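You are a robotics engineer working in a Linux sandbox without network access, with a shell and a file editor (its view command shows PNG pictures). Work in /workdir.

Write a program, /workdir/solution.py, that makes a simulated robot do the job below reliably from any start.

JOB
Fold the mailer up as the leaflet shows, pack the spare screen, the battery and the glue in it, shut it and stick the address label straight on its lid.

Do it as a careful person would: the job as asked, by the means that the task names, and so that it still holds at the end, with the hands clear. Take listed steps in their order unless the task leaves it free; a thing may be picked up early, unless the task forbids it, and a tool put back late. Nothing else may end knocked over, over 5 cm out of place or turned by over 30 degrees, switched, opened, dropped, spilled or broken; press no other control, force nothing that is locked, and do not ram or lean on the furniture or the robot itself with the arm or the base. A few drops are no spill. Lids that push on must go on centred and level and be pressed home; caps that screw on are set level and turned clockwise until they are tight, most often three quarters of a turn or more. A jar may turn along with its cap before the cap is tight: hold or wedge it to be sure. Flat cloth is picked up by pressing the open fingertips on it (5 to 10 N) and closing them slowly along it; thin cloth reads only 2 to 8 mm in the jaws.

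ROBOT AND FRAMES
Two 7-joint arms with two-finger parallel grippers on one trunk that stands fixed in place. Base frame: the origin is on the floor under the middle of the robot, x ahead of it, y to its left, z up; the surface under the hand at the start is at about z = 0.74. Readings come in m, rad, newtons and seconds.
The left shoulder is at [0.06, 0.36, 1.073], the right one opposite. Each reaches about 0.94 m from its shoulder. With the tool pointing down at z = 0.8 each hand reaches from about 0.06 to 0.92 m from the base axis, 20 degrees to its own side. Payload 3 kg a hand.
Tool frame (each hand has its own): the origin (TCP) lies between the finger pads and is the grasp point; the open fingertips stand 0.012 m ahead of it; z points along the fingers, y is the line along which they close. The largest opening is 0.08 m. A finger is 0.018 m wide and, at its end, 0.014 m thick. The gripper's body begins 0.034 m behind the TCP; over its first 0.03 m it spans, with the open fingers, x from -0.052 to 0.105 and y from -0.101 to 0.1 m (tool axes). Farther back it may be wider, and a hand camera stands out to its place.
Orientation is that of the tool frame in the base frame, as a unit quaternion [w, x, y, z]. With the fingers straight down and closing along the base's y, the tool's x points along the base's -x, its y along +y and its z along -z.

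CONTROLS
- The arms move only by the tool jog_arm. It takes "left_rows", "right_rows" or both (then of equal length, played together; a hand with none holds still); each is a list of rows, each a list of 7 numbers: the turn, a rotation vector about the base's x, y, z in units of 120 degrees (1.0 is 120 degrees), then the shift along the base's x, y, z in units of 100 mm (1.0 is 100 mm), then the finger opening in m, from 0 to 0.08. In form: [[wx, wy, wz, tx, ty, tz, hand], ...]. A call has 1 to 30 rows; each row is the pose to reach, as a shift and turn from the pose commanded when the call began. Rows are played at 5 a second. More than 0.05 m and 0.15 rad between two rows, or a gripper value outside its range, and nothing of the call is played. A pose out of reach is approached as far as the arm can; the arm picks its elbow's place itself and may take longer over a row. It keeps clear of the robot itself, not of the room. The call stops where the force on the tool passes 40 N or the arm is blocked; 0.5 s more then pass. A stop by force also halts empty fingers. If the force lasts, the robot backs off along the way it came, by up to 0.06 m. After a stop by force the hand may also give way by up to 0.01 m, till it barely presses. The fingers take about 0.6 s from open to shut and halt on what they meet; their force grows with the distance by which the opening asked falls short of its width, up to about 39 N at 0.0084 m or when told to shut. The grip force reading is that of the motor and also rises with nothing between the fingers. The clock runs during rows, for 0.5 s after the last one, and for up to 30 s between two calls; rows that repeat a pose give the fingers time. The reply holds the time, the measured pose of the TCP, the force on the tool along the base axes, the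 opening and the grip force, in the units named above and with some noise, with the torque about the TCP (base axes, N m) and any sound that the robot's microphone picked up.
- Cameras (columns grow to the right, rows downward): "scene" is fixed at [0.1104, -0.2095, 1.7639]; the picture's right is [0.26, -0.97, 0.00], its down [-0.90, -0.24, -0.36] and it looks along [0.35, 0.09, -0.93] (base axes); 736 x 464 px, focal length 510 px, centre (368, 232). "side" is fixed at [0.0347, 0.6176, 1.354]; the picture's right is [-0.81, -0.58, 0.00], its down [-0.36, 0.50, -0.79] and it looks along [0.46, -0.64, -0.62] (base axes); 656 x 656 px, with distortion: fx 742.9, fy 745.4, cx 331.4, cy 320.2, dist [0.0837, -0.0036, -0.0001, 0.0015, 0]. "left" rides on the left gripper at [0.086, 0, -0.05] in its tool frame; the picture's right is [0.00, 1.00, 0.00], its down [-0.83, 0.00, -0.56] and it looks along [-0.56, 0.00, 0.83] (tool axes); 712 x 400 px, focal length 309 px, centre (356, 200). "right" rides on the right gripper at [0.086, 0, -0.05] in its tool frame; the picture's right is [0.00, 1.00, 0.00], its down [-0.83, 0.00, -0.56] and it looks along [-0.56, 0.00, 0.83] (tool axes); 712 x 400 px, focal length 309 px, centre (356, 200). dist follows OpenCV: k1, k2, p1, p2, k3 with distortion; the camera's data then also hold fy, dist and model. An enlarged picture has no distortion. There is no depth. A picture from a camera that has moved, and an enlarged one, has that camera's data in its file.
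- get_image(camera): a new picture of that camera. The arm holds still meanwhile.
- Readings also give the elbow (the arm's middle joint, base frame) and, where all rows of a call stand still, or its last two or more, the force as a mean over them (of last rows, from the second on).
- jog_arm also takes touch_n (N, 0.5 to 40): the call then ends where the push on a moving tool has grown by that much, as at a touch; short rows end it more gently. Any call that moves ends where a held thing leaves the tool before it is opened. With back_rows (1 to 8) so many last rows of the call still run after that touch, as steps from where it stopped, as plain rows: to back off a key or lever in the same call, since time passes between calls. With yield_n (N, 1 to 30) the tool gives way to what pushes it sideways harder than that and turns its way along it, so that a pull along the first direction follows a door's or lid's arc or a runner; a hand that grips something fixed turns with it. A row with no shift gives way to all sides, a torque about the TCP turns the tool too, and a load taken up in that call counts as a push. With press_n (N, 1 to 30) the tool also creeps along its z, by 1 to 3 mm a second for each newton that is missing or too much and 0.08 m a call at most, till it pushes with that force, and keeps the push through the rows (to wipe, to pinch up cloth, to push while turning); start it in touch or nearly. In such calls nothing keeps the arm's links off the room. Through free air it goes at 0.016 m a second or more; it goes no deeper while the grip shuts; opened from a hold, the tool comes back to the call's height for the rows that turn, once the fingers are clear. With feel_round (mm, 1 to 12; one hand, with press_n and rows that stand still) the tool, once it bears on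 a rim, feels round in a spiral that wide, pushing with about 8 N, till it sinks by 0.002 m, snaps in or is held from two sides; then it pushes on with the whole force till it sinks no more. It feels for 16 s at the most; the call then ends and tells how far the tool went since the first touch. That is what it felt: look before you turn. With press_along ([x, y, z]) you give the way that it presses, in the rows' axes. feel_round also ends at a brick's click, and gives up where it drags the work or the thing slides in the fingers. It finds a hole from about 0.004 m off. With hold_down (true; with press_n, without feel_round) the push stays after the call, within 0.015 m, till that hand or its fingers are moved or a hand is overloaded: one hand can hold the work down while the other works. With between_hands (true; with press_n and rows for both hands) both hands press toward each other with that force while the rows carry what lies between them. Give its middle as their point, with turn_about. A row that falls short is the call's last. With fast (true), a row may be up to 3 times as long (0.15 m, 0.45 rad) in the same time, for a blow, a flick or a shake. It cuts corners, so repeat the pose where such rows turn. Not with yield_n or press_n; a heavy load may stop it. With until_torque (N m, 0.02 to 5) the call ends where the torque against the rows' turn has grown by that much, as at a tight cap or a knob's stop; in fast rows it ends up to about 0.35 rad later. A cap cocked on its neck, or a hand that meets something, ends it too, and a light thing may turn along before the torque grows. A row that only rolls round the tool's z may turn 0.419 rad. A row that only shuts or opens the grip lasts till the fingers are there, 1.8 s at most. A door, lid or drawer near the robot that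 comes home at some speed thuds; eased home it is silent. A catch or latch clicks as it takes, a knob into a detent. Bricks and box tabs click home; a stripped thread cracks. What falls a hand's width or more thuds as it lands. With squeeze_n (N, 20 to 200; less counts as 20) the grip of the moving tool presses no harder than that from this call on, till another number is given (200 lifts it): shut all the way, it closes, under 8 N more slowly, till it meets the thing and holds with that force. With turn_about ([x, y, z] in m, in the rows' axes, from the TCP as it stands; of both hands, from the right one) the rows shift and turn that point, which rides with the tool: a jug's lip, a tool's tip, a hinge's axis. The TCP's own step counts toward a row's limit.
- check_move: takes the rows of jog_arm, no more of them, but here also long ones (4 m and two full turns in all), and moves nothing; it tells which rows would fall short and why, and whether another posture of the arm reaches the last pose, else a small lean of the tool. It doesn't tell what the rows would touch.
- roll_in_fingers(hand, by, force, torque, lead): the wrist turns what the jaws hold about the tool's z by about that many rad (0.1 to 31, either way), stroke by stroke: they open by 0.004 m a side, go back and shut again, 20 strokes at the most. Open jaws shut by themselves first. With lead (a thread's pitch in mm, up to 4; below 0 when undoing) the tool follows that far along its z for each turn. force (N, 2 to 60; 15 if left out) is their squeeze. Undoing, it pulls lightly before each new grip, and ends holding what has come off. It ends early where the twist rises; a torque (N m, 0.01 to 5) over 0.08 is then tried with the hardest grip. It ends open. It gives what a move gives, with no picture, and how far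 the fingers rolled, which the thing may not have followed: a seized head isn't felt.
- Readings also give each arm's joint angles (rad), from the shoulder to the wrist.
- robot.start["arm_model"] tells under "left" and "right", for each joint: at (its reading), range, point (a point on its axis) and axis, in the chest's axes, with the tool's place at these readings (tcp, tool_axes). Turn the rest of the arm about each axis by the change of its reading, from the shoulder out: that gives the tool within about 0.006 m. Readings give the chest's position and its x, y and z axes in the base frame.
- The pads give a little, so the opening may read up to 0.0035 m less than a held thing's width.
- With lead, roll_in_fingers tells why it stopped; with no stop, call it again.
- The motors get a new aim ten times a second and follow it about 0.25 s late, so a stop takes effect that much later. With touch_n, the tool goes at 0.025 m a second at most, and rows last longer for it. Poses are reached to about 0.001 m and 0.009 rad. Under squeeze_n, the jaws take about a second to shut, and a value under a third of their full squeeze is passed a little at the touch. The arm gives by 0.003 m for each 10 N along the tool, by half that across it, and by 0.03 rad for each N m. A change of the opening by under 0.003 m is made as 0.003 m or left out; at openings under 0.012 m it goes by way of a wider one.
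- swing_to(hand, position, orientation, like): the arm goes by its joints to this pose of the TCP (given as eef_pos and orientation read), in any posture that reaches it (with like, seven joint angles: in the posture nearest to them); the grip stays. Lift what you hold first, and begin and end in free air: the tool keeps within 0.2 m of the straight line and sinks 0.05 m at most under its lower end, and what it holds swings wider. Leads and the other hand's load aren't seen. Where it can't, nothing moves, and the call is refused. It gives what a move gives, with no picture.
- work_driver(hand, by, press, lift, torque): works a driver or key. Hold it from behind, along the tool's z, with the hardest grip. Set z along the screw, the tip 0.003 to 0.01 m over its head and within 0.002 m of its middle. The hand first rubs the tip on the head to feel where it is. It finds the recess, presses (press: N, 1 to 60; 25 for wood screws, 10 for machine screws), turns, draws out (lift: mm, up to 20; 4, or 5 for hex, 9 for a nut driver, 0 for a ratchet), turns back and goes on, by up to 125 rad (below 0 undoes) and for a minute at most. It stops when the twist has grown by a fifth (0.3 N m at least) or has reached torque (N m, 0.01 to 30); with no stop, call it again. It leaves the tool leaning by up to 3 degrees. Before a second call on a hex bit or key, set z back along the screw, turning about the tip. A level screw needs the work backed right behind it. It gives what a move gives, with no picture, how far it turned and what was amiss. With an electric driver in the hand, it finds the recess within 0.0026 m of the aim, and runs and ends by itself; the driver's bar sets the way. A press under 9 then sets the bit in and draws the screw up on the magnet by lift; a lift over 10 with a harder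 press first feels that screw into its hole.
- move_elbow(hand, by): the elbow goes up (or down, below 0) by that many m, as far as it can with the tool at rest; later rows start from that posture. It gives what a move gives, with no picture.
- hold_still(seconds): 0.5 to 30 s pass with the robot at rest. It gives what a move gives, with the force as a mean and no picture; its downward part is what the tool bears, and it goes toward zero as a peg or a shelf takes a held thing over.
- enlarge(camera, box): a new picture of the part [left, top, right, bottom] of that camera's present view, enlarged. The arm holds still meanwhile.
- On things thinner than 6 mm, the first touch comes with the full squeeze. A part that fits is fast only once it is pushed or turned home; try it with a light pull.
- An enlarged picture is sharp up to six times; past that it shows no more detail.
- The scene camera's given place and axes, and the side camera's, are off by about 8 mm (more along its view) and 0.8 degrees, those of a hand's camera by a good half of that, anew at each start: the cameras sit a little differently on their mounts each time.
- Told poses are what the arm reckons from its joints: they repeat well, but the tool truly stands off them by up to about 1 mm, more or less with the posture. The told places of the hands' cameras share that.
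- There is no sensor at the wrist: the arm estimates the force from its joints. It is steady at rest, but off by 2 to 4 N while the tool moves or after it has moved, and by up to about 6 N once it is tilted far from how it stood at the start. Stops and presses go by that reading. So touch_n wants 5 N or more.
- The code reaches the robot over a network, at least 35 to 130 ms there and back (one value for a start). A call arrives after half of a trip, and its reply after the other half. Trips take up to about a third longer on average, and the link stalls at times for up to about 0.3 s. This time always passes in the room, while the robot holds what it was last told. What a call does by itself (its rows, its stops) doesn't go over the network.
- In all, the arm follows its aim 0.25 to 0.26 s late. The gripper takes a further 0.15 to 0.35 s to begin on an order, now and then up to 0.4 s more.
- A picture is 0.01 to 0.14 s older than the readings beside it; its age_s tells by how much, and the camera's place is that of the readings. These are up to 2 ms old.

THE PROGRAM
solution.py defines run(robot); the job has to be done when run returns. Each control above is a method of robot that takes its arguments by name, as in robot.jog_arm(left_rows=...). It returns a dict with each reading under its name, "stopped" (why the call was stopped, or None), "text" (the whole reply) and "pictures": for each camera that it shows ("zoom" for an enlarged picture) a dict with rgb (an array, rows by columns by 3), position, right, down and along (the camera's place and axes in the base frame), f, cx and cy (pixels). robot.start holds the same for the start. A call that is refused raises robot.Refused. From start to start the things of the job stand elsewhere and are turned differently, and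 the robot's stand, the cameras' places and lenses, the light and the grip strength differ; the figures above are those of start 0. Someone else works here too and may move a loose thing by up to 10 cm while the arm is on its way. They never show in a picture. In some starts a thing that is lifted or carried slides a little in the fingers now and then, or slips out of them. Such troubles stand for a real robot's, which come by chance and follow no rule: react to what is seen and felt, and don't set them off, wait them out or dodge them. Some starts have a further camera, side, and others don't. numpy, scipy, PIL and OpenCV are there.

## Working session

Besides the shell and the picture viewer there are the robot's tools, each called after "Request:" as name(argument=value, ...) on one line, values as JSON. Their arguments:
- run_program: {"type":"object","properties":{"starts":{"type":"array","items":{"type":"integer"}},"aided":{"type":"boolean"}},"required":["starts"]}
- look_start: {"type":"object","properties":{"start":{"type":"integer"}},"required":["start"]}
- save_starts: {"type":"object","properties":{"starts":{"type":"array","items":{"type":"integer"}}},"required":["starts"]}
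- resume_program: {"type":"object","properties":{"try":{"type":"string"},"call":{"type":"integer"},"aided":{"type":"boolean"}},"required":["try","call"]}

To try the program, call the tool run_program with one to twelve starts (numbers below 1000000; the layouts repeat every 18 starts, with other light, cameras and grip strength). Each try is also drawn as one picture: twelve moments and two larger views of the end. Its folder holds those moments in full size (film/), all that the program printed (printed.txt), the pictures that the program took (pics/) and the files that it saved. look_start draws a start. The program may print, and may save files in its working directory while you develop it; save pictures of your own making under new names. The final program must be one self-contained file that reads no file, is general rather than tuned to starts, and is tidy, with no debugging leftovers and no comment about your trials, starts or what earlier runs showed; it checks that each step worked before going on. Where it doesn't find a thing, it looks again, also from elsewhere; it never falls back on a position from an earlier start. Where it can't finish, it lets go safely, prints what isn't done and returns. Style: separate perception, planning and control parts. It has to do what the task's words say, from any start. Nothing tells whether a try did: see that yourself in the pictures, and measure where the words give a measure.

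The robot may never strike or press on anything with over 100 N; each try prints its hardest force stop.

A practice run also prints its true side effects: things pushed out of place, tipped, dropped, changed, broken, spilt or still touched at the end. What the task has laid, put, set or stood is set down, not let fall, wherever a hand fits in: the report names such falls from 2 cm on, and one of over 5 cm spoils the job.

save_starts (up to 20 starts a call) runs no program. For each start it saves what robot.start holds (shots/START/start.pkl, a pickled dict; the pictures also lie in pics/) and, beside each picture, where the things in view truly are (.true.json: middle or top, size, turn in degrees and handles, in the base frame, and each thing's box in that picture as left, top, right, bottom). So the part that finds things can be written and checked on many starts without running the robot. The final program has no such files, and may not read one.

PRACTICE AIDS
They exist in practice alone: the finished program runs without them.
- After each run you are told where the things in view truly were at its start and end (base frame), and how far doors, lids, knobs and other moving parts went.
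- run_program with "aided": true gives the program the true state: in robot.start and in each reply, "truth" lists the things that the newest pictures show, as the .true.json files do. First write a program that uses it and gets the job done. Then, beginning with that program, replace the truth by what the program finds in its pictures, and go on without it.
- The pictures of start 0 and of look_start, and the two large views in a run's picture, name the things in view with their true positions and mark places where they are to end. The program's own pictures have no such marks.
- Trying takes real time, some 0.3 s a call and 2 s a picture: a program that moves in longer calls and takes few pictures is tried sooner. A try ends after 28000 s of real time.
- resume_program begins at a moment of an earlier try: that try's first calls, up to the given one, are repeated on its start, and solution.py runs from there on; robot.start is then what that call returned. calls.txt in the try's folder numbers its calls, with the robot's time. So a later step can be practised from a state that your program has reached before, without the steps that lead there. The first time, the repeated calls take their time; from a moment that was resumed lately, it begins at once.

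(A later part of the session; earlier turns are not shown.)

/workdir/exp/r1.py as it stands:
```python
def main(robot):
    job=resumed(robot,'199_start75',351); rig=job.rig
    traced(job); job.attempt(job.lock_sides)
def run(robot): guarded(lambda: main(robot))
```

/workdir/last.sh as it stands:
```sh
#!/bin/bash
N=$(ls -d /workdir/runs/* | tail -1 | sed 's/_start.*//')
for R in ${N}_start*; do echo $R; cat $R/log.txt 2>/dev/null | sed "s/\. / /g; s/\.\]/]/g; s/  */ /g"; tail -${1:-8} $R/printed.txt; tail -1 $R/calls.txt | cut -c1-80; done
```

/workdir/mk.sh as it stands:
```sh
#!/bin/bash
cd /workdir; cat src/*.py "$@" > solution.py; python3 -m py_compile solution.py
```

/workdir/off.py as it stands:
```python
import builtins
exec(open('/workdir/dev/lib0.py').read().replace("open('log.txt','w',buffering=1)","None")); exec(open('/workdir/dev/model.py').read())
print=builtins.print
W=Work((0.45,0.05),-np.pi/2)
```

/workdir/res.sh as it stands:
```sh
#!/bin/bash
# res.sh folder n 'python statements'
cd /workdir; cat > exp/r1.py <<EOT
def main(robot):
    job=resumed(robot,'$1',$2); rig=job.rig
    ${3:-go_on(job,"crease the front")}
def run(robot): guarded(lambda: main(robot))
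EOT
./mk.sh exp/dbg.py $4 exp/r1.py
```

```bash
cd /workdir; head -24 runs/213_start87/log.txt | cut -c1-200; echo; head -40 runs/213_start88/log.txt | cut -c1-200; grep -A6 -m1 crease_linings runs/213_start85/log.txt | cut -c1-200; cat src/d1_layout.py | sed -n 44,170p
```

```text
survey [ 1. -3. -1.] [ 3. -2. -0.] [ 3. -3.  0.] [ 3. -3. -1.] [-2. -4. -1.] places (630, 20, 8) (500, 60, 26)
#7 set_aside glue
#17 set_down glue
#28 set_aside battery
#38 set_down battery
#61 look 612,5,70 s0.97 err 1,-3,-1  |F2
#61 carry_by_corners
  #62 STOP stopped in row 15 (right hand): the force on the tool passed its limit at 40 N (the readings are from after the stop); the command
#62 withdraw
#74 look 612,5,70 s0.97 err 1,-3,-1  |F3
#74 carry_by_corners
  #75 STOP stopped in row 15 (right hand): the force on the tool passed its limit at 40 N (the readings are from after the stop); the command
#75 withdraw
#87 look 612,5,70 s0.97 err 1,-3,-1  |F2
#87 carry_by_corners
#118 look 628,21,2 s0.97 err 1,-3,-0  |F3
#118 crease_front
#134 look 626,14,1 s0.97 err 0,-3,-1 F=18(17) |F21
#134 crease_tuck
#150 look 626,13,1 s0.97 err 0,-2,-0 F=18(17) T=16(15) |F20
#150 fold_back
#154 press_wall_down left back
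#170 look 627,10,0 s0.95 err 1,-2,0 B=92(90) LID=-2(2) Lbe=-20(-18) Rbe=-19(-18) |F21
#170 fold_front

survey [ 0.  1. -0.] [-0.  1.  0.] [-2.  1.  1.] [-1.  2.  0.] [ 0.  0. -1.] places (590, 30, 3) (470, 20, 20)
#7 set_aside battery
#17 set_down battery
#30 set_aside spare screen
#40 set_down spare screen
#53 set_aside glue
located #70 glue moved 67 err [1. 1. 0.]
located #76 glue moved 4 err [0. 7. 1.]
  #78 STOP stopped in row 3 (left hand): the force on the tool changed by as much as was asked; the commanded pose now lies on the row's line
  #95 STOP stopped in row 3 (left hand): the force on the tool changed by as much as was asked; the commanded pose now lies on the row's line
located #110 glue moved 4 err [0. 8. 1.]
  #112 STOP stopped in row 4 (left hand): the force on the tool changed by as much as was asked; the commanded pose now lies on the row's line
#119 withdraw
#128 set_aside glue
located #134 glue moved 4 err [0. 8. 1.]
  #136 STOP stopped in row 5 (left hand): the force on the tool changed by as much as was asked; the commanded pose now lies on the row's line
located #149 glue moved 4 err [-0.  8.  1.]
  #151 STOP stopped in row 5 (left hand): the force on the tool changed by as much as was asked; the commanded pose now lies on the row's line
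located #164 glue moved 4 err [0. 8. 1.]
  #166 STOP stopped in row 5 (left hand): the force on the tool changed by as much as was asked; the commanded pose now lies on the row's line
located #179 glue moved 4 err [0. 7. 1.]
  #181 STOP stopped in row 5 (left hand): the force on the tool changed by as much as was asked; the commanded pose now lies on the row's line
#190 withdraw
#201 set_aside glue
located #207 glue moved 4 err [-0.  8.  1.]
  #209 STOP stopped in row 5 (left hand): the force on the tool changed by as much as was asked; the commanded pose now lies on the row's line
located #224 glue moved 4 err [0. 8. 1.]
  #226 STOP stopped in row 5 (left hand): the force on the tool changed by as much as was asked; the commanded pose now lies on the row's line
#228 set_down glue
#249 look 447,-77,-98 s0.97 err -0,1,-0  |F5
#249 carry_by_corners
#270 look 473,-28,-79 s0.97 err -0,1,-0  |F3
#270 carry_by_corners
#306 look 547,15,-2 s0.96 err 1,0,0  |F4
#306 carry_by_corners
#325 look 586,31,-0 s0.96 err 0,1,1  |F5
#325 crease_front
#341 look 586,28,-0 s0.97 err 0,1,1 F=18(17) |F18
#341 crease_tuck
#357 look 586,29,-0 s0.97 err 0,0,-0 F=18(17) T=18(15) |F20
#300 crease_linings
#320 look 484,85,-90 s0.93 err 1,-0,0 Low=0(0) Liw=7(9) Row=1(0) Riw=9(9) |F16
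#320 crease_linings
#340 look 483,84,-90 s0.92 err 0,-1,0 Low=0(0) Liw=27(27) Row=1(0) Riw=25(26) |F11
#340 lock_sides
#340 raise_sides
#343 press_lining_home right

def work_places(table):
    """The two places of the mailer, as the areas that the work takes up there."""
    def best(parts, yaw, footing, wish, wrists):
        def cost(place):
            room = table.room(outline + (*place, 0))
            span = min(norm(turned.frame.point(point) + (*place, 0) - SHOULDERS[hand]) for hand, point in wrists.items())
            return (8 * max(0, 20 - room) + 30 * max(0, 3 - room) + 10 * max(0, 295 - span) + norm(np.subtract(place, wish))
                    + 20 * max(0, -table.support(turned.frame.point([footing]) + (*place, 0))))

        turned = Thing(parts, dict(x=0, y=0, yaw=yaw))
        outline = turned.outline()
        x, y = min(itertools.product(range(390, 680, 10), range(-120, 220, 10)), key=cost)
        return turned.but(dict(x=x, y=y))

    return (best(CROSSWISE_AREA, 0, (-218, 0, 0), (470, -30), {'left': (0, 320, 220), 'right': (0, -200, 220)}),
            best(SQUARE_AREA, -90, (0, -75, 0), (470, 20), {hand: (200 * SIGN[hand], -150, 205) for hand in HANDS}))


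def offset_from(mailer, place):
    """How far the mailer is from a place; a degree counts as 3 mm."""
    return max(norm(mailer.frame.origin - place.frame.origin), 3 * abs(wrap(mailer['yaw'] - place['yaw'])))


def plan_route(mailer, place, table):
    """Frames that lead to a place: a shift to where there is room to turn, the turn and another shift."""
    start, goal = mailer.frame, place.frame
    outline = start.local(mailer.outline())[::2]
    change = wrap(goal.yaw - start.yaw)

    def route(via, change):
        stops = [vec(*start.origin[:2], start.yaw), vec(*via, start.yaw), vec(*via, start.yaw + change),
                 vec(*goal.origin[:2], start.yaw + change)]
        return [start] + [Frame(*values) for a, b in zip(stops, stops[1:])
                          for values in np.linspace(a, b, int(norm((b - a) * (1, 1, 3)) / 15) + 2)[1:]]

    def cost(frames):
        crowding = sum(max(0, 20 - table.room(frame.point(outline))) for frame in frames)
        overhang = sum(max(0, 60 - table.support(frame.point([(0, 30, 0)]))) for frame in frames)
        return crowding + overhang + 3 * len(frames)

    vias = [start.origin[:2]] + [goal.origin[:2] + (x, y) for x in range(-120, 91, 30) for y in range(-90, 151, 30)]
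    return min((route(via, change) for via in vias), key=cost)


# The flat blank is carried between two closed hands, each with its fingertips in an inside corner of the outline.
CORNER_PAIRS = [((130 * s, 50.5), (-130 * s, -50.5)) for s in (1, -1)] + [((73 * s, 208.5), (-130 * s, -50.5)) for s in (1, -1)]
SHOVES = [((130, 50.5), -EX), ((-130, 50.5), EX), ((0, -113), EY), ((0, 267.5), -EY)]
CAMERA_SIDES = (EX, EY, -EX, -EY)


def corner_pose(frame, corner, camera, z=1.7, gap=0.7):
    half = vec(9, 13.3) if camera[0] else vec(13.3, 9)
    return frame.pose((*(corner + np.sign(corner) * (half + gap)), z), EZ, camera, 0)


def corner_margins(hand, corner, camera, route, table):
    """How amply a hand can keep its fingertips in a corner, at each frame of a route."""
    poses = [corner_pose(frame, corner, camera) for frame in route]
    return np.array([min(reach_margin(hand, pose), hand_room(table, pose) - 10, table.support([pose.tip]) - 15,
                         (pose.axes[:, 0] @ OUTWARD[hand] - cos(100)) * 200) for pose in poses])


def plan_corner_grip(route, table):
    """The corner and the camera's side for each hand that last for the longest part of the route, and that part."""
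    options = []
    for pair in CORNER_PAIRS + [pair[::-1] for pair in CORNER_PAIRS]:
        apart = np.array([(frame.axes[1, :2] @ unit(np.subtract(*pair)) - cos(52)) * 200 for frame in route])
        if apart[0] < -10:
            continue
        choices = [[(corner, camera, corner_margins(hand, corner, camera, route, table)) for camera in CAMERA_SIDES]
                   for hand, corner in zip(HANDS, pair)]
        for left, right in itertools.product(*choices):
            margins = np.minimum.accumulate(np.min([apart, left[2], right[2]], axis=0))
            options.append((margins, {'left': left[:2], 'right': right[:2]}))
    for slack in (0, 10):
        margins, grip = max(options, key=lambda option: ((option[0] > -slack).sum(), np.minimum(option[0], 40).mean()))
        count = (margins > -slack).sum()
        if count >= min(5, len(route)):
            return grip, route[:count]
    return None


def plan_shove(mailer, place, table):
    """Where two hands find no room, one pushes the blank straight on toward its middle, to where they do."""
    start, options = mailer.frame, []
    outline = start.local(mailer.outline())
    for (corner, way), length, hand, camera in itertools.product(SHOVES, (40, 60, 90), HANDS, CAMERA_SIDES):
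        route = [Frame(*start.point(way * ahead)[:2], start.yaw) for ahead in range(0, length + 1, 10)]
        margin = min(corner_margins(hand, corner, camera, route, table).min(), table.support([route[-1].origin]) - 50,
                     (table.room(route[-1].point(outline)) - 5) / 3, start.point((*corner, 0)) @ OUTWARD[hand] + 50)
        if margin > -10:
            options.append((norm(route[-1].origin - place.frame.origin) - 3 * min(margin, 20), {hand: (corner, camera)}, route))
    for _, grip, route in sorted(options, key=lambda option: option[0]):
        if plan_corner_grip(plan_route(mailer.at(route[-1]), place, table), table):
            return grip, route
    raise Trouble('there is no way to get hold of the blank')


def footprint(item, fingers_too=False):
    """Points all over the ground under an item, and with that the ground that the fingers need to take it."""
    length, width = item.parts['body'].corners.max(axis=0) + (0, 28 * fingers_too)
    return item.frame.point(list(itertools.product(np.linspace(-length, length, 9), np.linspace(-width, width, 7), [0])))


def plan_parking(item, offset, others, busy, table):
    """A place for an item that is clear of the busy areas, and where a hand fits over its middle and `offset` beside that."""
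    chart, neighbours = table.distance_from(busy), table.distance_from(others)

    def cost(place):
        ground, way = footprint(place), np.sign(place['yaw'] - 45)
        poses = [place.frame.pose((way * along, 0, 80), EZ, EX * way, 0) for along in (0, offset)]
        margins = (table.read(chart, ground) - 20, table.support(ground) - 12, min(hand_room(table, pose) for pose in poses) - 25,
                   min(reach_margin('left', pose) for pose in poses) - 20, table.read(neighbours, footprint(place, True)) - 10,
                   table.read(neighbours, ground) - 35)
        return (-20 * np.minimum(margins, 0).sum() - np.minimum(margins, 30).sum()
                + norm(place.frame.origin - item.frame.origin) / 20)

    return min((item.but(dict(x=x, y=y, yaw=yaw)) for x in range(300, 821, 20) for y in range(200, 661, 20)
                for yaw in (0, 90)), key=cost)
```

View /workdir/runs/213_start88/film.png

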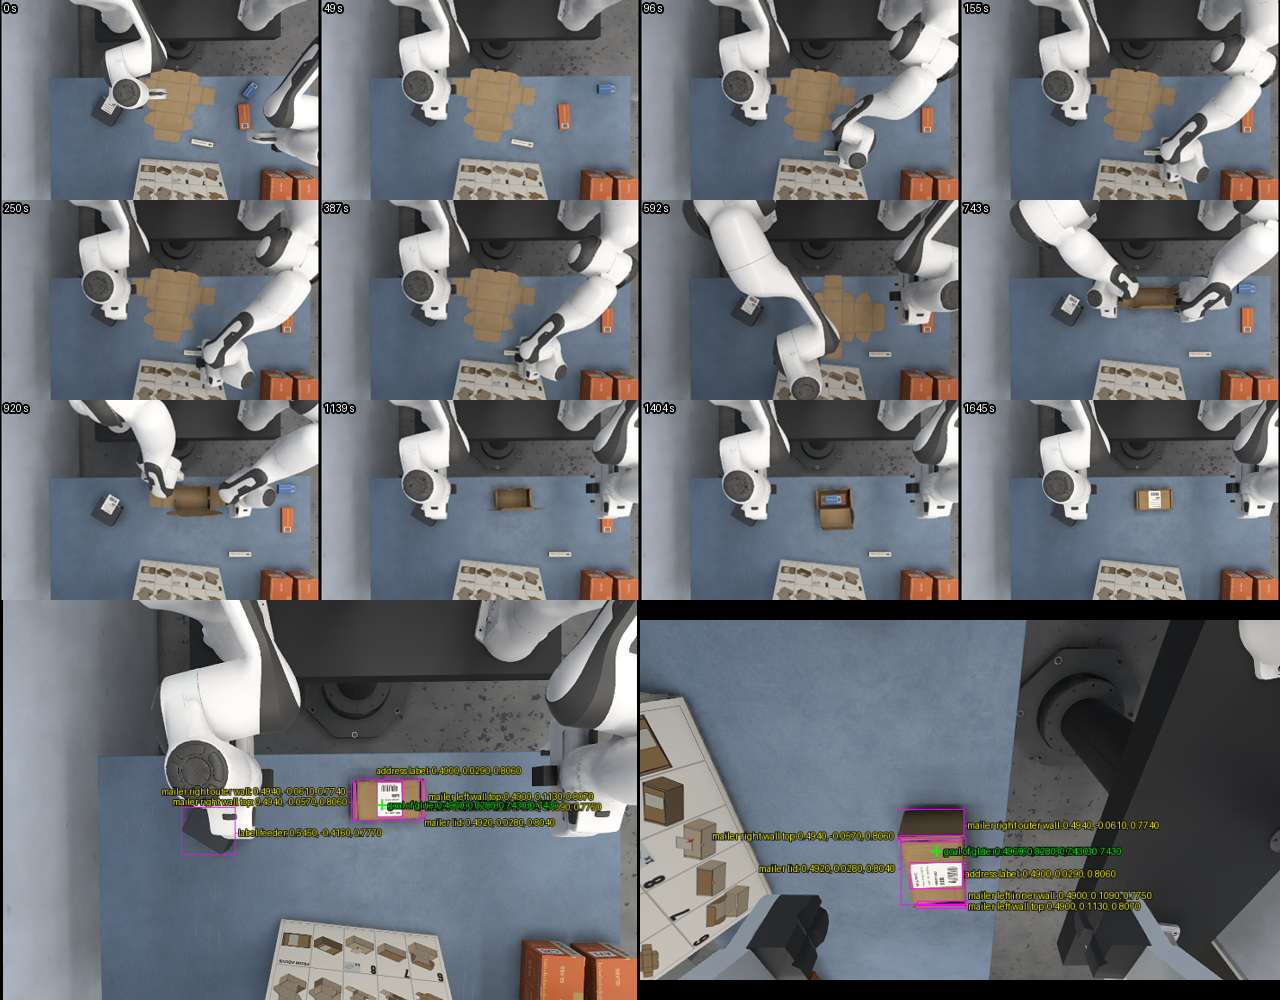

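```bash
cd /workdir; sed -n 60,64p runs/213_start87/calls.txt; cat exp/off.py | head -80; ./res.sh 213_start87 61 "
    place=job.crosswise; grip,route=plan_corner_grip(plan_route(job.mailer, place, job.table), job.table); log(grip,len(route))
    for h in HANDS: p=corner_pose(route[0],*grip[h]); log(h,p.tip,p.axes[:,0]*10,hand_room(job.table,p),reach_margin(h,p))
    traced(job); qtraced(job,'left','right')
    try: job.carry_by_corners(place)
    except Trouble: [log(h,rig.measured(h).tip,rig.force(h)) for h in HANDS]; rig.picture('scene')
"
```

```text
60 106.5 s get_image
61 109.5 s jog_arm
62 113.5 s jog_arm
63 117.0 s jog_arm
64 120.4 s jog_arm
exec(open('/workdir/lds.py').read())
import json
from PIL import Image
def pic(path):
    d=json.load(open(path[:-3]+'json')); d['rgb']=np.array(Image.open(path).convert('RGB')); return d
def load_table(f):
    t=Table.__new__(Table); t.top=TopView([]); d=np.load(f); t.free,t.inward=d['free'].astype(float),d['inward'].astype(float); return t
def from_pics(folder,k):
    cams={h:Camera() for h in HANDS}; views=[]
    for f in sorted(glob.glob(folder+'/pics/*.png'))[:12]:
        n,h=os.path.basename(f)[:-4].split('_')
        if h in HANDS and 0<int(n)<=7:
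            p=pic(f); A=np.c_[p['right'],p['down'],p['along']]@np.linalg.inv(np.c_[(0,1,0),(-.83,0,-.56),(-.56,0,.83)])
            tip=(np.array(p['position'])-TABLE_TOP)*1000-A@vec(86,0,-62); views.append(View(p,cams[h],Pose(tip,A,80)))
    m=find_blank(views); m,_=refine(m,views,dict(x=20,y=20,yaw=5)); items={n:find_item(n,views) for n in ITEM_SIZES}; label=find_label(views)
    t=Table(views,[m,*items.values()],Thing(FEEDER,label))
    os.makedirs(f'/workdir/lay/{k}',exist_ok=True); np.savez_compressed(f'/workdir/lay/{k}/table.npz',free=t.free.astype('f2'),inward=t.inward.astype('f2'))
    pickle.dump(dict(mailer=m,items=items,label=label),open(f'/workdir/lay/{k}/state.pkl','wb'))
def layout(k):
    s=pickle.load(open(f'/workdir/lay/{k}/state.pkl','rb')); s['table']=load_table(f'/workdir/lay/{k}/table.npz'); return types.SimpleNamespace(**s)
def layouts(): return sorted(int(k) for k in os.listdir('/workdir/lay'))
def draw(t,things,tag=''):
    im=np.full(t.free.shape+(3,),(90,120,170),np.uint8); im[t.inward<0]=40; im[t.free<0]=(230,230,230)
    for th,c in things:
        if isinstance(th,np.ndarray): im[th]=(im[th]*0.6+np.array(c)*0.4); continue
        for p in t.top.cells(th.outline()).round().astype(int):
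            if 0<=p[0]<im.shape[0] and 0<=p[1]<im.shape[1]: im[p[0],p[1]]=c
    im=np.ascontiguousarray(im[20:290,60:540][::-1,::-1]); cv2.putText(im,str(tag),(5,20),0,0.7,(255,255,0),2); return im
def sheet(ims,cols=3,f='/tmp/m.png'):
    ims=ims+[ims[0]*0]*(-len(ims)%cols); Image.fromarray(np.vstack([np.hstack(ims[i:i+cols]) for i in range(0,len(ims),cols)])).save(f)
def pic_files(folder):
    calls=[int(l.split()[0]) for l in open(folder+'/calls.txt') if 'get_image' in l]
    fs=[f for f in sorted(glob.glob(folder+'/pics/*.png'),key=lambda f:int(os.path.basename(f).split('_')[0])) if not os.path.basename(f).startswith('000')]
    return dict(zip(calls[::-1],fs[::-1]))
def view_of(f,cams):
    h=os.path.basename(f)[:-4].split('_')[1]
    p=pic(f); A=np.c_[p['right'],p['down'],p['along']]@np.linalg.inv(np.c_[(0,1,0),(-.83,0,-.56),(-.56,0,.83)])
    tip=(np.array(p['position'])-TABLE_TOP)*1000-A@vec(86,0,-62); return View(p,cams[h],Pose(tip,A,80))
def views_at(folder,lo,hi,cams):
    return [view_of(f,cams) for n,f in sorted(pic_files(folder).items()) if lo<=n<=hi]
def overlay(v,m,c=(255,0,0)):
    im=v.rgb.copy()
    for p in v.project(m.outline()).round().astype(int):
        if v.within(p): im[p[1],p[0]]=c
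    return im
def case(folder,n):
    st=pickle.load(open(f'{folder}/state{n}.pkl','rb')); before,choices,T,t=pickle.load(open(f'{folder}/truth{n}.pkl','rb'))
    return st,before,choices,T,t
```

Request:
resume_program(try="213_start87", call=61, aided=true)

```text
start 87: the program ran to its end; ended at 145 s after 22 calls; force stops 0; side effects: none; picture: runs/214_start87/film.png
truly, at the start (base frame, m): mailer middle [0.611, 0.008, 0.741], turned 71.0 degrees; spare screen middle [0.547, 0.543, 0.748], turned -43.0 degrees; mailer inside top [0.607, 0.01, 0.743], turned 71.0 degrees; battery middle [0.781, 0.216, 0.748], turned -11.0 degrees; glue middle [0.699, 0.396, 0.749], turned -160.0 degrees; address label middle [0.588, -0.315, 0.815], turned -112.0 degrees; mailer right lid wing middle [0.493, 0.157, 0.741], turned to 0.0 degrees (shut 90.0, open 0.0); mailer left wall top middle [0.559, -0.14, 0.741], turned to -0.0 degrees (shut 90.0, open 0.0); mailer left outer wall middle [0.571, -0.106, 0.741], turned to -0.0 degrees (shut 90.0, open 0.0); mailer left inner wall middle [0.547, -0.172, 0.741], turned to -0.0 degrees (shut 90.0, open 0.0); mailer left front ear middle [0.651, -0.118, 0.741], turned to -0.0 degrees (shut 90.0, open 0.0); mailer left back ear middle [0.5, -0.065, 0.741], turned to 0.0 degrees (shut 90.0, open 0.0); mailer right back ear middle [0.571, 0.135, 0.741], turned to 0.0 degrees (shut 90.0, open 0.0); mailer front wall middle [0.687, -0.019, 0.741], turned to 0.0 degrees (shut 90.0, open 0.0); label feeder middle [0.625, -0.33, 0.777], turned -112.0 degrees; mailer tuck flap middle [0.387, 0.087, 0.741], turned to -0.0 degrees (shut 90.0, open 0.0)
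truly, at the end (base frame, m): mailer middle [0.629, 0.019, 0.742], turned 0.0 degrees; spare screen middle [0.547, 0.543, 0.748], turned -43.0 degrees; mailer inside top [0.629, 0.023, 0.743], turned 0.0 degrees; battery middle [0.739, 0.6, 0.748], turned 0.0 degrees; glue middle [0.741, 0.48, 0.749], turned 0.0 degrees; address label middle [0.587, -0.315, 0.815], turned -112.0 degrees; mailer left front ear middle [0.523, -0.061, 0.742], turned to -0.0 degrees (shut 90.0, open 0.0); mailer left wall top middle [0.472, 0.019, 0.742], turned to 0.2 degrees (shut 90.0, open 0.0); mailer right lid wing middle [0.73, 0.18, 0.742], turned to 0.1 degrees (shut 90.0, open 0.0); mailer left outer wall middle [0.508, 0.019, 0.742], turned to -0.0 degrees (shut 90.0, open 0.0); mailer left inner wall middle [0.438, 0.019, 0.742], turned to -0.0 degrees (shut 90.0, open 0.0); mailer tuck flap middle [0.629, 0.257, 0.742], turned to 0.1 degrees (shut 90.0, open 0.0); mailer lid middle [0.629, 0.181, 0.742], turned to -0.0 degrees (shut 90.0, open 0.0); mailer right back ear middle [0.736, 0.1, 0.742], turned to 0.1 degrees (shut 90.0, open 0.0); mailer front wall middle [0.629, -0.062, 0.742], turned to -0.0 degrees (shut 90.0, open 0.0); mailer left back ear middle [0.523, 0.099, 0.742], turned to 0.0 degrees (shut 90.0, open 0.0)
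truly, parts that move: mailer right lid wing turns from 90 (shut) to 0 (open) degrees: 0 at the start, 0 to 0.1 on the way, 0.1 at the end; mailer left wall top turns from 90 (shut) to 0 (open) degrees: -0 at the start, -0 to 0.2 on the way, 0.2 at the end; mailer left outer wall turns from 90 (shut) to 0 (open) degrees: -0 at the start, -0 to -0 on the way, -0 at the end; mailer left inner wall turns from 90 (shut) to 0 (open) degrees: -0 at the start, -0 to -0 on the way, -0 at the end; mailer left front ear turns from 90 (shut) to 0 (open) degrees: -0 at the start, -0 to 0.1 on the way, -0 at the end; mailer left back ear turns from 90 (shut) to 0 (open) degrees: 0 at the start, 0 to 0 on the way, 0 at the end; mailer right back ear turns from 90 (shut) to 0 (open) degrees: 0 at the start, 0 to 0.1 on the way, 0.1 at the end; mailer front wall turns from 90 (shut) to 0 (open) degrees: 0 at the start, 0 to 0.1 on the way, -0 at the end
```

```bash
cd /workdir; ./last.sh | cut -c1-230; ls runs/214*/pics
```

```text
/workdir/runs/214_start87
{'left': ((73, 208.5), array([1., 0., 0])), 'right': ((-130, -50.5), array([-0., -1., -0]))} 19
left [431 159 2] [3 9 0] 337.4574751291547 121.67440323125294
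right [ 620 -151 2] [ 9 -3 0] 5.740691312056468 166.66018835977764
#62 carry_by_corners
#63 l[-90 230 12] r[-151 -68 12] box[2 2 1]y1t0 
#63 l[-90 230 12]q[ 42 36 4 264 -10 15 -135] r[-151 -68 12]q[ 28 66 6 199 -8 50 -240]
#64 l[-83 222 2] r[-144 -60 2] box[ 2 -0 2]y-0t0 
#64 l[-83 222 2]q[ 44 41 4 260 -10 14 -134] r[-144 -60 2]q[ 31 68 4 199 -5 47 -241]
#65 l[-83 222 2] r[-144 -60 2] box[ 2 -0 2]y-0t0 
#65 l[-83 222 2]q[ 44 41 4 260 -10 14 -134] r[-144 -60 2]q[ 31 68 4 199 -5 47 -241]
#66 l[-101 215 2] r[-148 -48 2] box[-1 -0 2]y-4t0 
#66 l[-101 215 2]q[ 37 42 5 258 -14 15 -144] r[-148 -48 2]q[ 33 66 3 204 -3 45 -234]
#67 l[-101 215 2] r[-148 -48 2] box[-0 -0 2]y-5t0 
#67 l[-101 215 2]q[ 31 43 6 256 -18 16 -153] r[-148 -48 2]q[ 36 64 2 208 -1 42 -226]
#68 l[-101 215 2] r[-148 -48 2] box[-1 -1 1]y-5t0 
#68 l[-101 215 2]q[ 27 44 7 252 -17 18 -166] r[-148 -48 2]q[ 38 62 0 213 0 40 -217]
#69 l[-101 215 2] r[-148 -48 2] box[-1 -1 2]y-5t0 
#69 l[-101 215 2]q[ 22 46 8 249 -20 21 -175] r[-148 -48 2]q[ 41 60 -1 216 2 38 -210]
#70 l[-101 215 2] r[-148 -48 2] box[-0 -0 2]y-4t0 
#70 l[-101 215 2]q[ 16 48 11 245 -22 23 -185] r[-148 -48 2]q[ 44 58 -2 220 4 36 -201]
#71 l[-101 215 2] r[-148 -48 2] box[-1 -1 2]y-5t0 
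#71 l[-101 215 2]q[ 12 50 12 240 -25 26 -194] r[-148 -48 2]q[ 48 57 -3 223 7 34 -193]
#72 l[-101 215 2] r[-148 -48 2] box[-1 -1 2]y-4t0 
#72 l[-101 215 2]q[ 6 52 15 234 -26 30 -203] r[-148 -48 2]q[ 51 56 -4 226 9 33 -184]
#73 l[-101 215 2] r[-148 -48 2] box[-0 -0 2]y-4t0 
#73 l[-101 215 2]q[ 3 55 17 229 -29 33 -212] r[-148 -48 2]q[ 55 55 -6 228 11 31 -175]
#74 l[-101 215 2] r[-148 -48 2] box[-1 0 2]y-5t0 
#74 l[-101 215 2]q[ 0 58 19 222 -31 36 -220] r[-148 -48 2]q[ 58 54 -7 230 13 30 -167]
#75 l[-101 215 2] r[-148 -48 2] box[-1 -1 2]y-4t0 
#75 l[-101 215 2]q[ -3 62 21 215 -32 41 -229] r[-148 -48 2]q[ 62 54 -8 231 15 30 -158]
#76 l[-101 215 2] r[-148 -48 2] box[-0 -0 2]y-4t0 
#76 l[-101 215 2]q[ -5 65 23 208 -34 44 -237] r[-148 -48 2]q[ 66 53 -9 232 18 30 -149]
#77 l[-101 215 2] r[-148 -48 2] box[-1 0 2]y-5t0 
#77 l[-101 215 2]q[ -6 69 25 201 -36 48 -244] r[-148 -48 2]q[ 73 53 -12 232 24 30 -143]
#78 l[-101 215 2] r[-148 -48 2] box[-1 -0 2]y-5t0 
#78 l[-101 215 2]q[ -8 74 27 193 -37 53 -253] r[-148 -48 2]q[ 77 53 -14 232 26 30 -134]
#79 l[-101 215 2] r[-148 -48 2] box[-1 -0 2]y-4t0 
#79 l[-101 215 2]q[ -6 77 27 185 -36 57 -262] r[-148 -48 2]q[ 81 54 -15 232 28 30 -124]
#80 l[-101 215 2] r[-148 -48 2] box[-1 -0 2]y-5t0 
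#80 l[-101 215 2]q[ -7 82 28 176 -37 61 -270] r[-148 -48 2]q[ 86 54 -17 231 29 30 -114]
#81 l[-92 230 2] r[-135 -53 2] box[9 7 2]y0t0 
#81 l[-92 230 2]q[ -8 83 28 173 -37 63 -272] r[-135 -53 2]q[ 86 56 -17 227 28 33 -114]
#82 l[-92 230 2] r[-135 -53 2] box[8 6 2]y0t0 
#82 l[-92 230 2]q[ -9 85 29 170 -37 65 -274] r[-135 -53 2]q[ 85 58 -18 223 28 35 -113]
#83 l[-88 228 100] r[-149 -66 100] box[-1 -1 2]y0t0 
#83 l[-88 228 100]q[ -14 67 35 173 -32 80 -278] r[-149 -66 100]q[ 91 31 -26 231 15 52 -104]
83 145.1 s jog_armls: cannot access 'runs/214*/pics': No such file or directory
```

```bash
cd /workdir; cat lds.py; ls lay exp; sed -n 1,363p src/c_perception.py
```

```text
import sys,os,pickle,glob,types
cwd=os.getcwd(); os.chdir('/tmp/w')
src=''.join(open(f).read() for f in sorted(glob.glob('/workdir/src/*.py')))+open('/workdir/exp/dbg.py').read()
exec(compile(src,'all','exec'),globals()); os.chdir(cwd)
exp:
bench.py
brief.py
brief2.py
c.py
colours.py
dbg.py
dbg0.py
ik.py
items.py
lift.py
margins.py
margins2.py
margins3.py
off.py
plans.py
r1.py
reach.py
slide.py
sub.py
survey.py
surveys.py
t0.py
t1.py
t2.py
t_rim.py
t_tuck.py

lay:
0
1
10
11
12
13
14
15
16
17
2
3
4
5
6
7
8
9


# ======================================================================================================
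# Perception
# ======================================================================================================

def chroma(rgb):
    """How red against blue, how green against both and how bright each pixel is, in logarithms."""
    red, green, blue = np.log(cv2.GaussianBlur(rgb.astype(np.float32), (0, 0), 0.8) + 4).transpose(2, 0, 1)
    return np.dstack([red - blue, green - (red + blue) / 2, green])


def sample(image, pixels):
    flat = pixels.reshape(-1, pixels.shape[-2], 2).astype(np.float32)
    return cv2.remap(image.astype(np.float32), flat, None, cv2.INTER_LINEAR).reshape(pixels.shape[:-1])


def fill_hull(canvas, pixels):
    return cv2.fillConvexPoly(canvas, cv2.convexHull(np.round(pixels * 8).astype(np.int32)), 1, shift=3)


class Camera:
    """What is learnt of a camera: how it is turned and shifted on its mount, and how it shows the table."""

    def __init__(self):
        self.mount = np.zeros(6)
        self.table_colour = None


class View:
    """A hand's picture, with its pixels sorted by colour. Colours are judged against that of the table."""

    def __init__(self, picture, camera, hand):
        self.camera, self.rgb = camera, picture['rgb']
        self.position = (np.array(picture['position']) - TABLE_TOP) * 1000
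        self.axes = np.c_[picture['right'], picture['down'], picture['along']]
        self.focal, self.centre = picture['f'], vec(picture['cx'], picture['cy']) - 0.5
        colour = chroma(self.rgb)
        if camera.table_colour is None:
            camera.table_colour = self.commonest_colour(colour)
        red, green, bright = (colour - camera.table_colour).transpose(2, 0, 1)
        ground = (red > -0.17) & (red < 0.13) & (abs(green) < 0.05)
        table = ground & (red < 0.13 + 0.3 * bright)
        neutral = (red > 0.13) & ((red < 0.47) | (self.rgb[..., 2] > 250))
        headroom = np.log(259) - camera.table_colour[2]
        masks = {'table': table,
                 'ground': ground,
                 'card': (red > 0.5) & (red < 1.05) & (green > 0.015) & (bright > -1.2) & ~neutral,
                 'orange': (red > 0.8) & (green < 0.015),
                 'blue': red < -0.19,
                 'white': neutral & (bright > min(0.2, headroom - 0.3)),
                 'pale': neutral & (red > 0.2) & (bright > -0.25),
                 'dark': (red > -0.1) & (red < 0.45) & (bright < -0.35) & ~table,
                 'any': True}
        self.clear = self.cover(fingers(hand)) == 0
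        self.masks = {name: mask & self.clear for name, mask in masks.items()}
        self.warmth = self.rgb[..., 0] - np.exp(camera.table_colour[0]) * self.rgb[..., 2]
        self.evidence = cv2.resize(self.masks['card'].astype(np.float32) - self.masks['table'], None, fx=0.5, fy=0.5,
                                   interpolation=cv2.INTER_AREA)

    def contrast(self, colour):
        """A level that falls at the edge of a thing of that colour, and what lies inside and outside that edge."""
        masks = self.masks
        if colour == 'paper':
            return self.rgb[..., 2], masks['white'], ~masks['white'] & self.clear
        if colour == 'card':
            return self.warmth, masks['card'], masks['table']
        return self.warmth * (-1 if colour == 'blue' else 1), ~masks['ground'] & ~masks['card'] & self.clear, masks['ground']

    def commonest_colour(self, colour):
        grid = np.array(list(itertools.product(np.arange(400, 750, 8), np.arange(-550, 550, 8), [0])))
        pixels = np.round(self.project(grid)).astype(int)
        pixels = pixels[self.within(pixels)]
        seen = colour[pixels[:, 1], pixels[:, 0]]
        counts, bins = np.histogram(seen[:, 0], np.arange(-1.2, 0.22, 0.04))
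        peak = bins[np.convolve(counts, [1, 2, 3, 2, 1], 'same').argmax()] + 0.02
        return np.median(seen[abs(seen[:, 0] - peak) < 0.15], axis=0)

    def project(self, points):
        mount = self.camera.mount
        local = ((points - self.position) @ self.axes - mount[3:]) @ turn(mount[:3])
        return self.centre + self.focal * local[..., :2] / np.maximum(local[..., 2:], 10)

    def within(self, pixels, margin=0):
        return ((pixels >= margin) & (pixels <= vec(*self.rgb.shape[1::-1]) - 1 - margin)).all(axis=-1)

    def cover(self, solids, scale=1.0):
        """The pixels that convex solids cover."""
        canvas = np.zeros([int(n * scale) for n in self.rgb.shape[:2]], np.uint8)
        for corners in solids:
            fill_hull(canvas, (self.project(corners) + 0.5) * scale - 0.5)
        return canvas


class TopView:
    """The views laid over one another, as seen from straight above on a level plane."""
    CELL = 3.0
    CORNER = vec(100, -850)
    SHAPE = (320, 570)

    def __init__(self, views, height=0.0):
        self.points = np.dstack([*(np.indices(self.SHAPE) * self.CELL + self.CORNER[:, None, None]),
                                 np.full(self.SHAPE, height)])
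        self.views = [(view, view.project(self.points)) for view in views]

    def seen(self, colour):
        """1 where any view shows that colour."""
        return np.max([sample(view.masks[colour], pixels) for view, pixels in self.views], axis=0)

    def cells(self, points):
        return (np.asarray(points)[..., :2] - self.CORNER) / self.CELL

    def draw(self, thing, canvas, cells):
        for corners in thing.solids():
            fill_hull(canvas, cells(corners)[:, ::-1])
        return canvas

    def match(self, parts, inside, around, yaws, allowed=None):
        """The place at which a shape covers the most of `inside` and has the most of `around` round it."""
        reach = max(norm(corner) for part in parts.values() for corner in part.corners)
        half = int(reach / self.CELL) + 7
        best = (-np.inf, None)
        for yaw in yaws:
            shape = self.draw(Thing(parts, dict(x=0, y=0, yaw=yaw)), np.zeros((2 * half + 1,) * 2, np.uint8),
                              lambda points: points[:, :2] / self.CELL + half)
            distance = ndimage.distance_transform_edt(1 - shape)
            ring = (distance > 1.5) & (distance < 5)
            score = sum(cv2.filter2D(image, -1, (kernel / kernel.sum()).astype(np.float32), borderType=0)
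                        for image, kernel in ((inside, shape), (around, ring))) / 2
            if allowed is not None:
                score[~allowed] = -np.inf
            cell = np.unravel_index(score.argmax(), score.shape)
            if score[cell] > best[0]:
                best = (score[cell], Thing(parts, dict(zip(('x', 'y', 'yaw'), (*self.points[cell][:2], yaw)))))
        return best


class Edges:
    """Points on the outline of a thing in a view, and where the picture has its edge near each of them."""

    def __init__(self, thing, view, colour, reach):
        self.view = view
        places = thing.placed()
        names = np.concatenate([[name] * len(part.edge) for name, part in thing.parts.items()] * 2)
        local = np.vstack([part.edge for part in thing.parts.values()] * 2)
        rise = np.concatenate([[part.height] * len(part.edge) for part in thing.parts.values()] * 2)[:, None] * EZ
        tangent = np.vstack([part.tangent * way for way in (1, -1) for part in thing.parts.values()])
        self.names = names
        low, high, ahead = (self.pixels(places, points) for points in (local, local + rise, local + tangent))
        normal = (ahead - low) @ np.array([[0, -1], [1, 0]])
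        normal /= np.linalg.norm(normal, axis=1, keepdims=True) + 1e-9
        upper = ((high - low) * normal).sum(axis=1, keepdims=True) > 0
        local, pixels = local + rise * upper, np.where(upper, high, low)
        covered = sample(view.cover(thing.solids(), 2.0), (self.across(pixels, normal, vec(1.3, 2.5, 4)) + 0.25) * 2)
        keep = (covered.max(axis=1) < 0.4) & view.within(pixels, 4)
        self.expected = int(keep.sum())
        offset, found = self.search(pixels[keep], normal[keep], colour, reach) if self.expected else ([], [])
        keep = np.flatnonzero(keep)[found]
        self.names, self.local, self.normal = names[keep], local[keep], normal[keep]
        self.target = pixels[keep] + normal[keep] * np.array(offset)[found, None]

    def pixels(self, places, local):
        points = np.zeros_like(local)
        for name, (axes, origin) in places.items():
            mine = self.names == name
            points[mine] = local[mine] @ axes.T + origin
        return self.view.project(points)

    @staticmethod
    def across(pixels, normal, offsets):
        return pixels[:, None] + normal[:, None] * offsets[:, None]

    def search(self, pixels, normal, colour, reach):
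        """Finds, along each normal, the step from the thing's colour to that of its ground."""
        offsets = np.arange(-reach - 3, reach + 3.1, 0.5)
        line = self.across(pixels, normal, offsets)
        level, inner, outer = (sample(image, line) for image in self.view.contrast(colour))
        fall = (level[:, 4:-8] - level[:, 8:-4]) * (inner[:, :-12] + inner[:, 3:-9] > 0.9) * (outer[:, 12:] > 0.5)
        best = (fall / (1 + (offsets[6:-6] / reach) ** 2)).argmax(axis=1)
        rows = np.arange(len(best))
        window = level[rows[:, None], best[:, None] + np.arange(13)]
        slope = np.maximum(window[:, :-1] - window[:, 1:], 0) ** 2 + 1e-9
        offset = offsets[best] + 0.25 + 0.5 * (slope @ np.arange(12)) / slope.sum(axis=1)
        return offset, fall[rows, best] > 4

    def misfit(self, places):
        return ((self.pixels(places, self.local) - self.target) * self.normal).sum(axis=1)


def refine(thing, views, doubt, colour='card', cameras=(), reaches=(10, 6, 3, 3)):
    """Fits the outline of a thing to the views.

    doubt names the unknowns of the thing and tells how far off each may be. The mounts of the given cameras
    are fitted along with them. Returns the thing and the share of its outline that the pictures bear out.
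    """
    keys = list(doubt)
    spread = vec(*doubt.values(), *[0.4, 0.4, 0.4, 4, 4, 4] * len(cameras))
    prior = vec(*[thing[key] for key in keys], *[0] * (6 * len(cameras)))
    values = np.concatenate([prior[:len(keys)], *[camera.mount for camera in cameras]])

    def apply(values):
        for camera, mount in zip(cameras, values[len(keys):].reshape(-1, 6)):
            camera.mount = mount.copy()
        return thing.but(dict(zip(keys, values)))

    def misfit(values):
        places = apply(values).placed()
        return np.concatenate([found.misfit(places) for found in edges])

    for reach in reaches:
        edges = [Edges(apply(values), view, colour, reach) for view in views]
        error = misfit(values)
        slopes = np.array([(misfit(values + step) - error) / 0.01 for step in np.eye(len(values)) * 0.01]).T
        change = np.zeros(len(values))
        for _ in range(6):
            weights = 1 / (1 + ((error + slopes @ change) / (reach / 5)) ** 2) / (reach / 3) ** 2
            change = np.linalg.solve((slopes.T * weights) @ slopes + np.diag(spread ** -2),
                                     (prior - values) / spread ** 2 - (slopes.T * weights) @ error)
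        values = values + change
    share = (abs(misfit(values)) < 1.5).sum() / max(1, sum(found.expected for found in edges))
    return apply(values), share


def find_blank(views):
    top = TopView(views, CARD)
    card, table = top.seen('card'), top.seen('table')
    score, blank = top.match(PANELS, card - table, table - card, range(-180, 180, 4))
    return blank if score > 0.6 else None


def filling(thing, views, colour):
    """The share of a thing's silhouettes that shows a colour."""
    covers = [(view, view.cover(thing.solids()) > 0) for view in views]
    return (sum(view.masks[colour][cover].sum() for view, cover in covers)
            / max(1, sum(view.clear[cover].sum() for view, cover in covers)))


def track(mailer, views, choices):
    """Finds the mailer again. Each of the choices lists the ways in which some of its creases may now stand."""
    unsure = {name for options in choices for option in options for name in option}

    def merit(guess):
        solids = guess.solids()
        return (sum((view.cover(solids, 0.5) * view.evidence).sum() for view in views)
                - 0.2 * sum(abs(guess[name] - mailer[name]) for name in unsure))

    def shifts(guess, step):
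        return [guess.but({key: guess[key] + way * step * scale}) for way in (1, -1)
                for key, scale in (('x', 1), ('y', 1), ('yaw', 0.4))]

    for best in [mailer] + shifts(mailer, 110):
        for steps in ((32, 16, 8, 4), (8, 4)):
            for step in steps:
                while (near := max([best] + shifts(best, step), key=merit)) is not best:
                    best = near
            for options in choices:
                best = max([best, *map(best.but, options)], key=merit)
        doubt = {name: 4 if name in unsure else 1.5 for name, part in PANELS.items()
                 if part.parent and (name in unsure or abs(best[name]) > 3)}
        best, _ = refine(best, views, dict(doubt, x=10, y=10, yaw=3), reaches=(8, 5, 3, 3))
        if filling(best, views, 'card') > 0.6 and filling(best, views, 'table') < 0.04:
            return best
    return None


def surprises(mailer):
    """The ways in which the large panels may have been knocked about."""
    return [[{name: mailer[name] + change} for change in range(-75, 76, 15)]
            for name in ('back', 'lid', 'tuck', 'front', 'left wing', 'right wing')]


def find_item(name, views, table=None, near=None, least=0.55):
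    """Finds one of the things to be packed: anywhere, on the free part of the table, or there within 150 mm of a place.

    Much else is pale too, so that colour counts the more against a match where it runs on past the outline.
    """
    length, width, height = ITEM_SIZES[name]
    colour, top = ITEM_COLOURS[name], TopView(views, height)
    other = np.maximum(top.seen('card'), ndimage.grey_opening(top.seen('ground'), size=5))
    own = top.seen(colour) * (1 - other)
    allowed = None if table is None else (table.free > 0) & (table.inward > -20)
    if near is not None:
        allowed &= np.linalg.norm(top.points - near.frame.origin, axis=2) < 150
    around = other - own * (3 if colour == 'pale' else 1)
    score, item = top.match(block(length, width, height), own - other, around, range(0, 180, 6), allowed)
    if score < least:
        return None
    return refine(item, views, dict(x=6, y=6, yaw=5), colour, reaches=(6, 4, 3) if near is None else (16, 8, 4, 3))[0]


def find_label(views):
    """Finds the label on its feeder. Its free end points along the -y of its frame."""
    top = TopView(views, FEEDER_HEIGHT)
    white, dark, table = top.seen('white'), top.seen('dark'), top.seen('table')
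    allowed = ndimage.uniform_filter(table, 80) > 0.4
    score, label = top.match(LABEL, white - table, dark - white, range(0, 180, 6), allowed)
    if score < 0.4:
        return None

    def darkness_behind(guess):
        points = guess.frame.point([(x, y, 0) for x in range(-45, 46, 9) for y in range(52, 90, 6)])
        return sample(dark - table, top.cells(points)[None, :, ::-1]).mean()

    label = max((label.but({'z': FEEDER_HEIGHT, 'yaw': label['yaw'] - half}) for half in (0, 180)), key=darkness_behind)
    return refine(label, views, dict(x=6, y=6, yaw=5), 'paper', reaches=(6, 4, 3))[0]


def find_laid_label(parts, frame, height, views):
    """Finds the label, or a part of it, near the middle of the lid."""
    def fit(y):
        guess = Thing(parts, dict(z=height)).at(Frame(*frame.point((0, y, 0))[:2], frame.yaw))
        return refine(guess, views, dict(x=15, y=15, yaw=8), 'paper', reaches=(14, 8, 4, 3))

    label, share = max(map(fit, (0, -10, 10)), key=lambda result: result[1])
    return label if share > 0.3 and filling(label, views, 'white') > 0.5 else None


class Table:
    """The front and left edges of the table, and the fixed things that stand on it."""

    def __init__(self, views, loose, feeder):
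        self.top = top = TopView(views)
        covered = self.distance_from(loose) < 15
        bare = ndimage.binary_opening(top.seen('table') > 0.5, iterations=2)
        patches, _ = ndimage.label(bare | covered)
        bare &= patches == np.bincount(patches[patches > 0]).argmax()
        x, y = top.points[..., 0], top.points[..., 1]
        front = self.edge(x, y, bare & (abs(y) < 450), covered)
        left = self.edge(-y.T[::-1], x.T[::-1], (bare & (front > 20) & (front < 350)).T[::-1], covered.T[::-1])
        self.inward = np.minimum(front, left[::-1].T)
        blocked = ndimage.binary_opening((self.inward > 15) & ~bare & ~covered & (top.seen('any') > 0.5), iterations=4)
        self.free = self.signed_distance(blocked | (self.distance_from([feeder]) < 0))

    @staticmethod
    def edge(depth, along, bare, covered):
        """How far each cell lies behind the line at which the bare table begins, going down the columns."""
        columns = np.flatnonzero(bare.any(axis=0))
        first = bare[:, columns].argmax(axis=0)
        plain = ~covered[np.maximum(first - 3, 0), columns]
        cells = first[plain], columns[plain]
        slope, offset = stats.siegelslopes(depth[cells], along[cells])
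        return depth - offset - slope * along

    def signed_distance(self, mask):
        return (ndimage.distance_transform_edt(~mask) - ndimage.distance_transform_edt(mask)) * self.top.CELL

    def distance_from(self, things):
        """A chart of the distance from the things."""
        canvas = np.zeros(self.top.SHAPE, np.uint8)
        for thing in things:
            self.top.draw(thing, canvas, self.top.cells)
        return self.signed_distance(canvas > 0)

    def read(self, chart, points):
        return ndimage.map_coordinates(chart, self.top.cells(points).T, order=1, mode='nearest').min()

    def room(self, points):
        """The least distance of the points from a fixed thing."""
        return self.read(self.free, points)

    def support(self, points):
        """The least distance by which the points lie inside the table's edge."""
        return self.read(self.inward, points)
```

```bash
cd /workdir; ls; wc -l src/*.py; cat mk.sh res.sh
```

```text
__pycache__
brief.sh
cls.py
col.py
dev
exp
geo.py
last.sh
lay
ld.py
lds.py
mk.sh
mont.py
off.py
pics
rect.py
res.sh
res2.sh
runs
shots
solution.py
src
start0
survey.py
t1.py
t2.py
tab.py
top.py
  115 src/a_geometry.py
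  115 src/b_model.py
  363 src/c_perception.py
  163 src/d1_layout.py
  272 src/d2_poses.py
  125 src/e_rig.py
  709 src/f_job.py
 1862 total
#!/bin/bash
cd /workdir; cat src/*.py "$@" > solution.py; python3 -m py_compile solution.py
#!/bin/bash
# res.sh folder n 'python statements'
cd /workdir; cat > exp/r1.py <<EOT
def main(robot):
    job=resumed(robot,'$1',$2); rig=job.rig
    ${3:-go_on(job,"crease the front")}
def run(robot): guarded(lambda: main(robot))
EOT
./mk.sh exp/dbg.py $4 exp/r1.py
```

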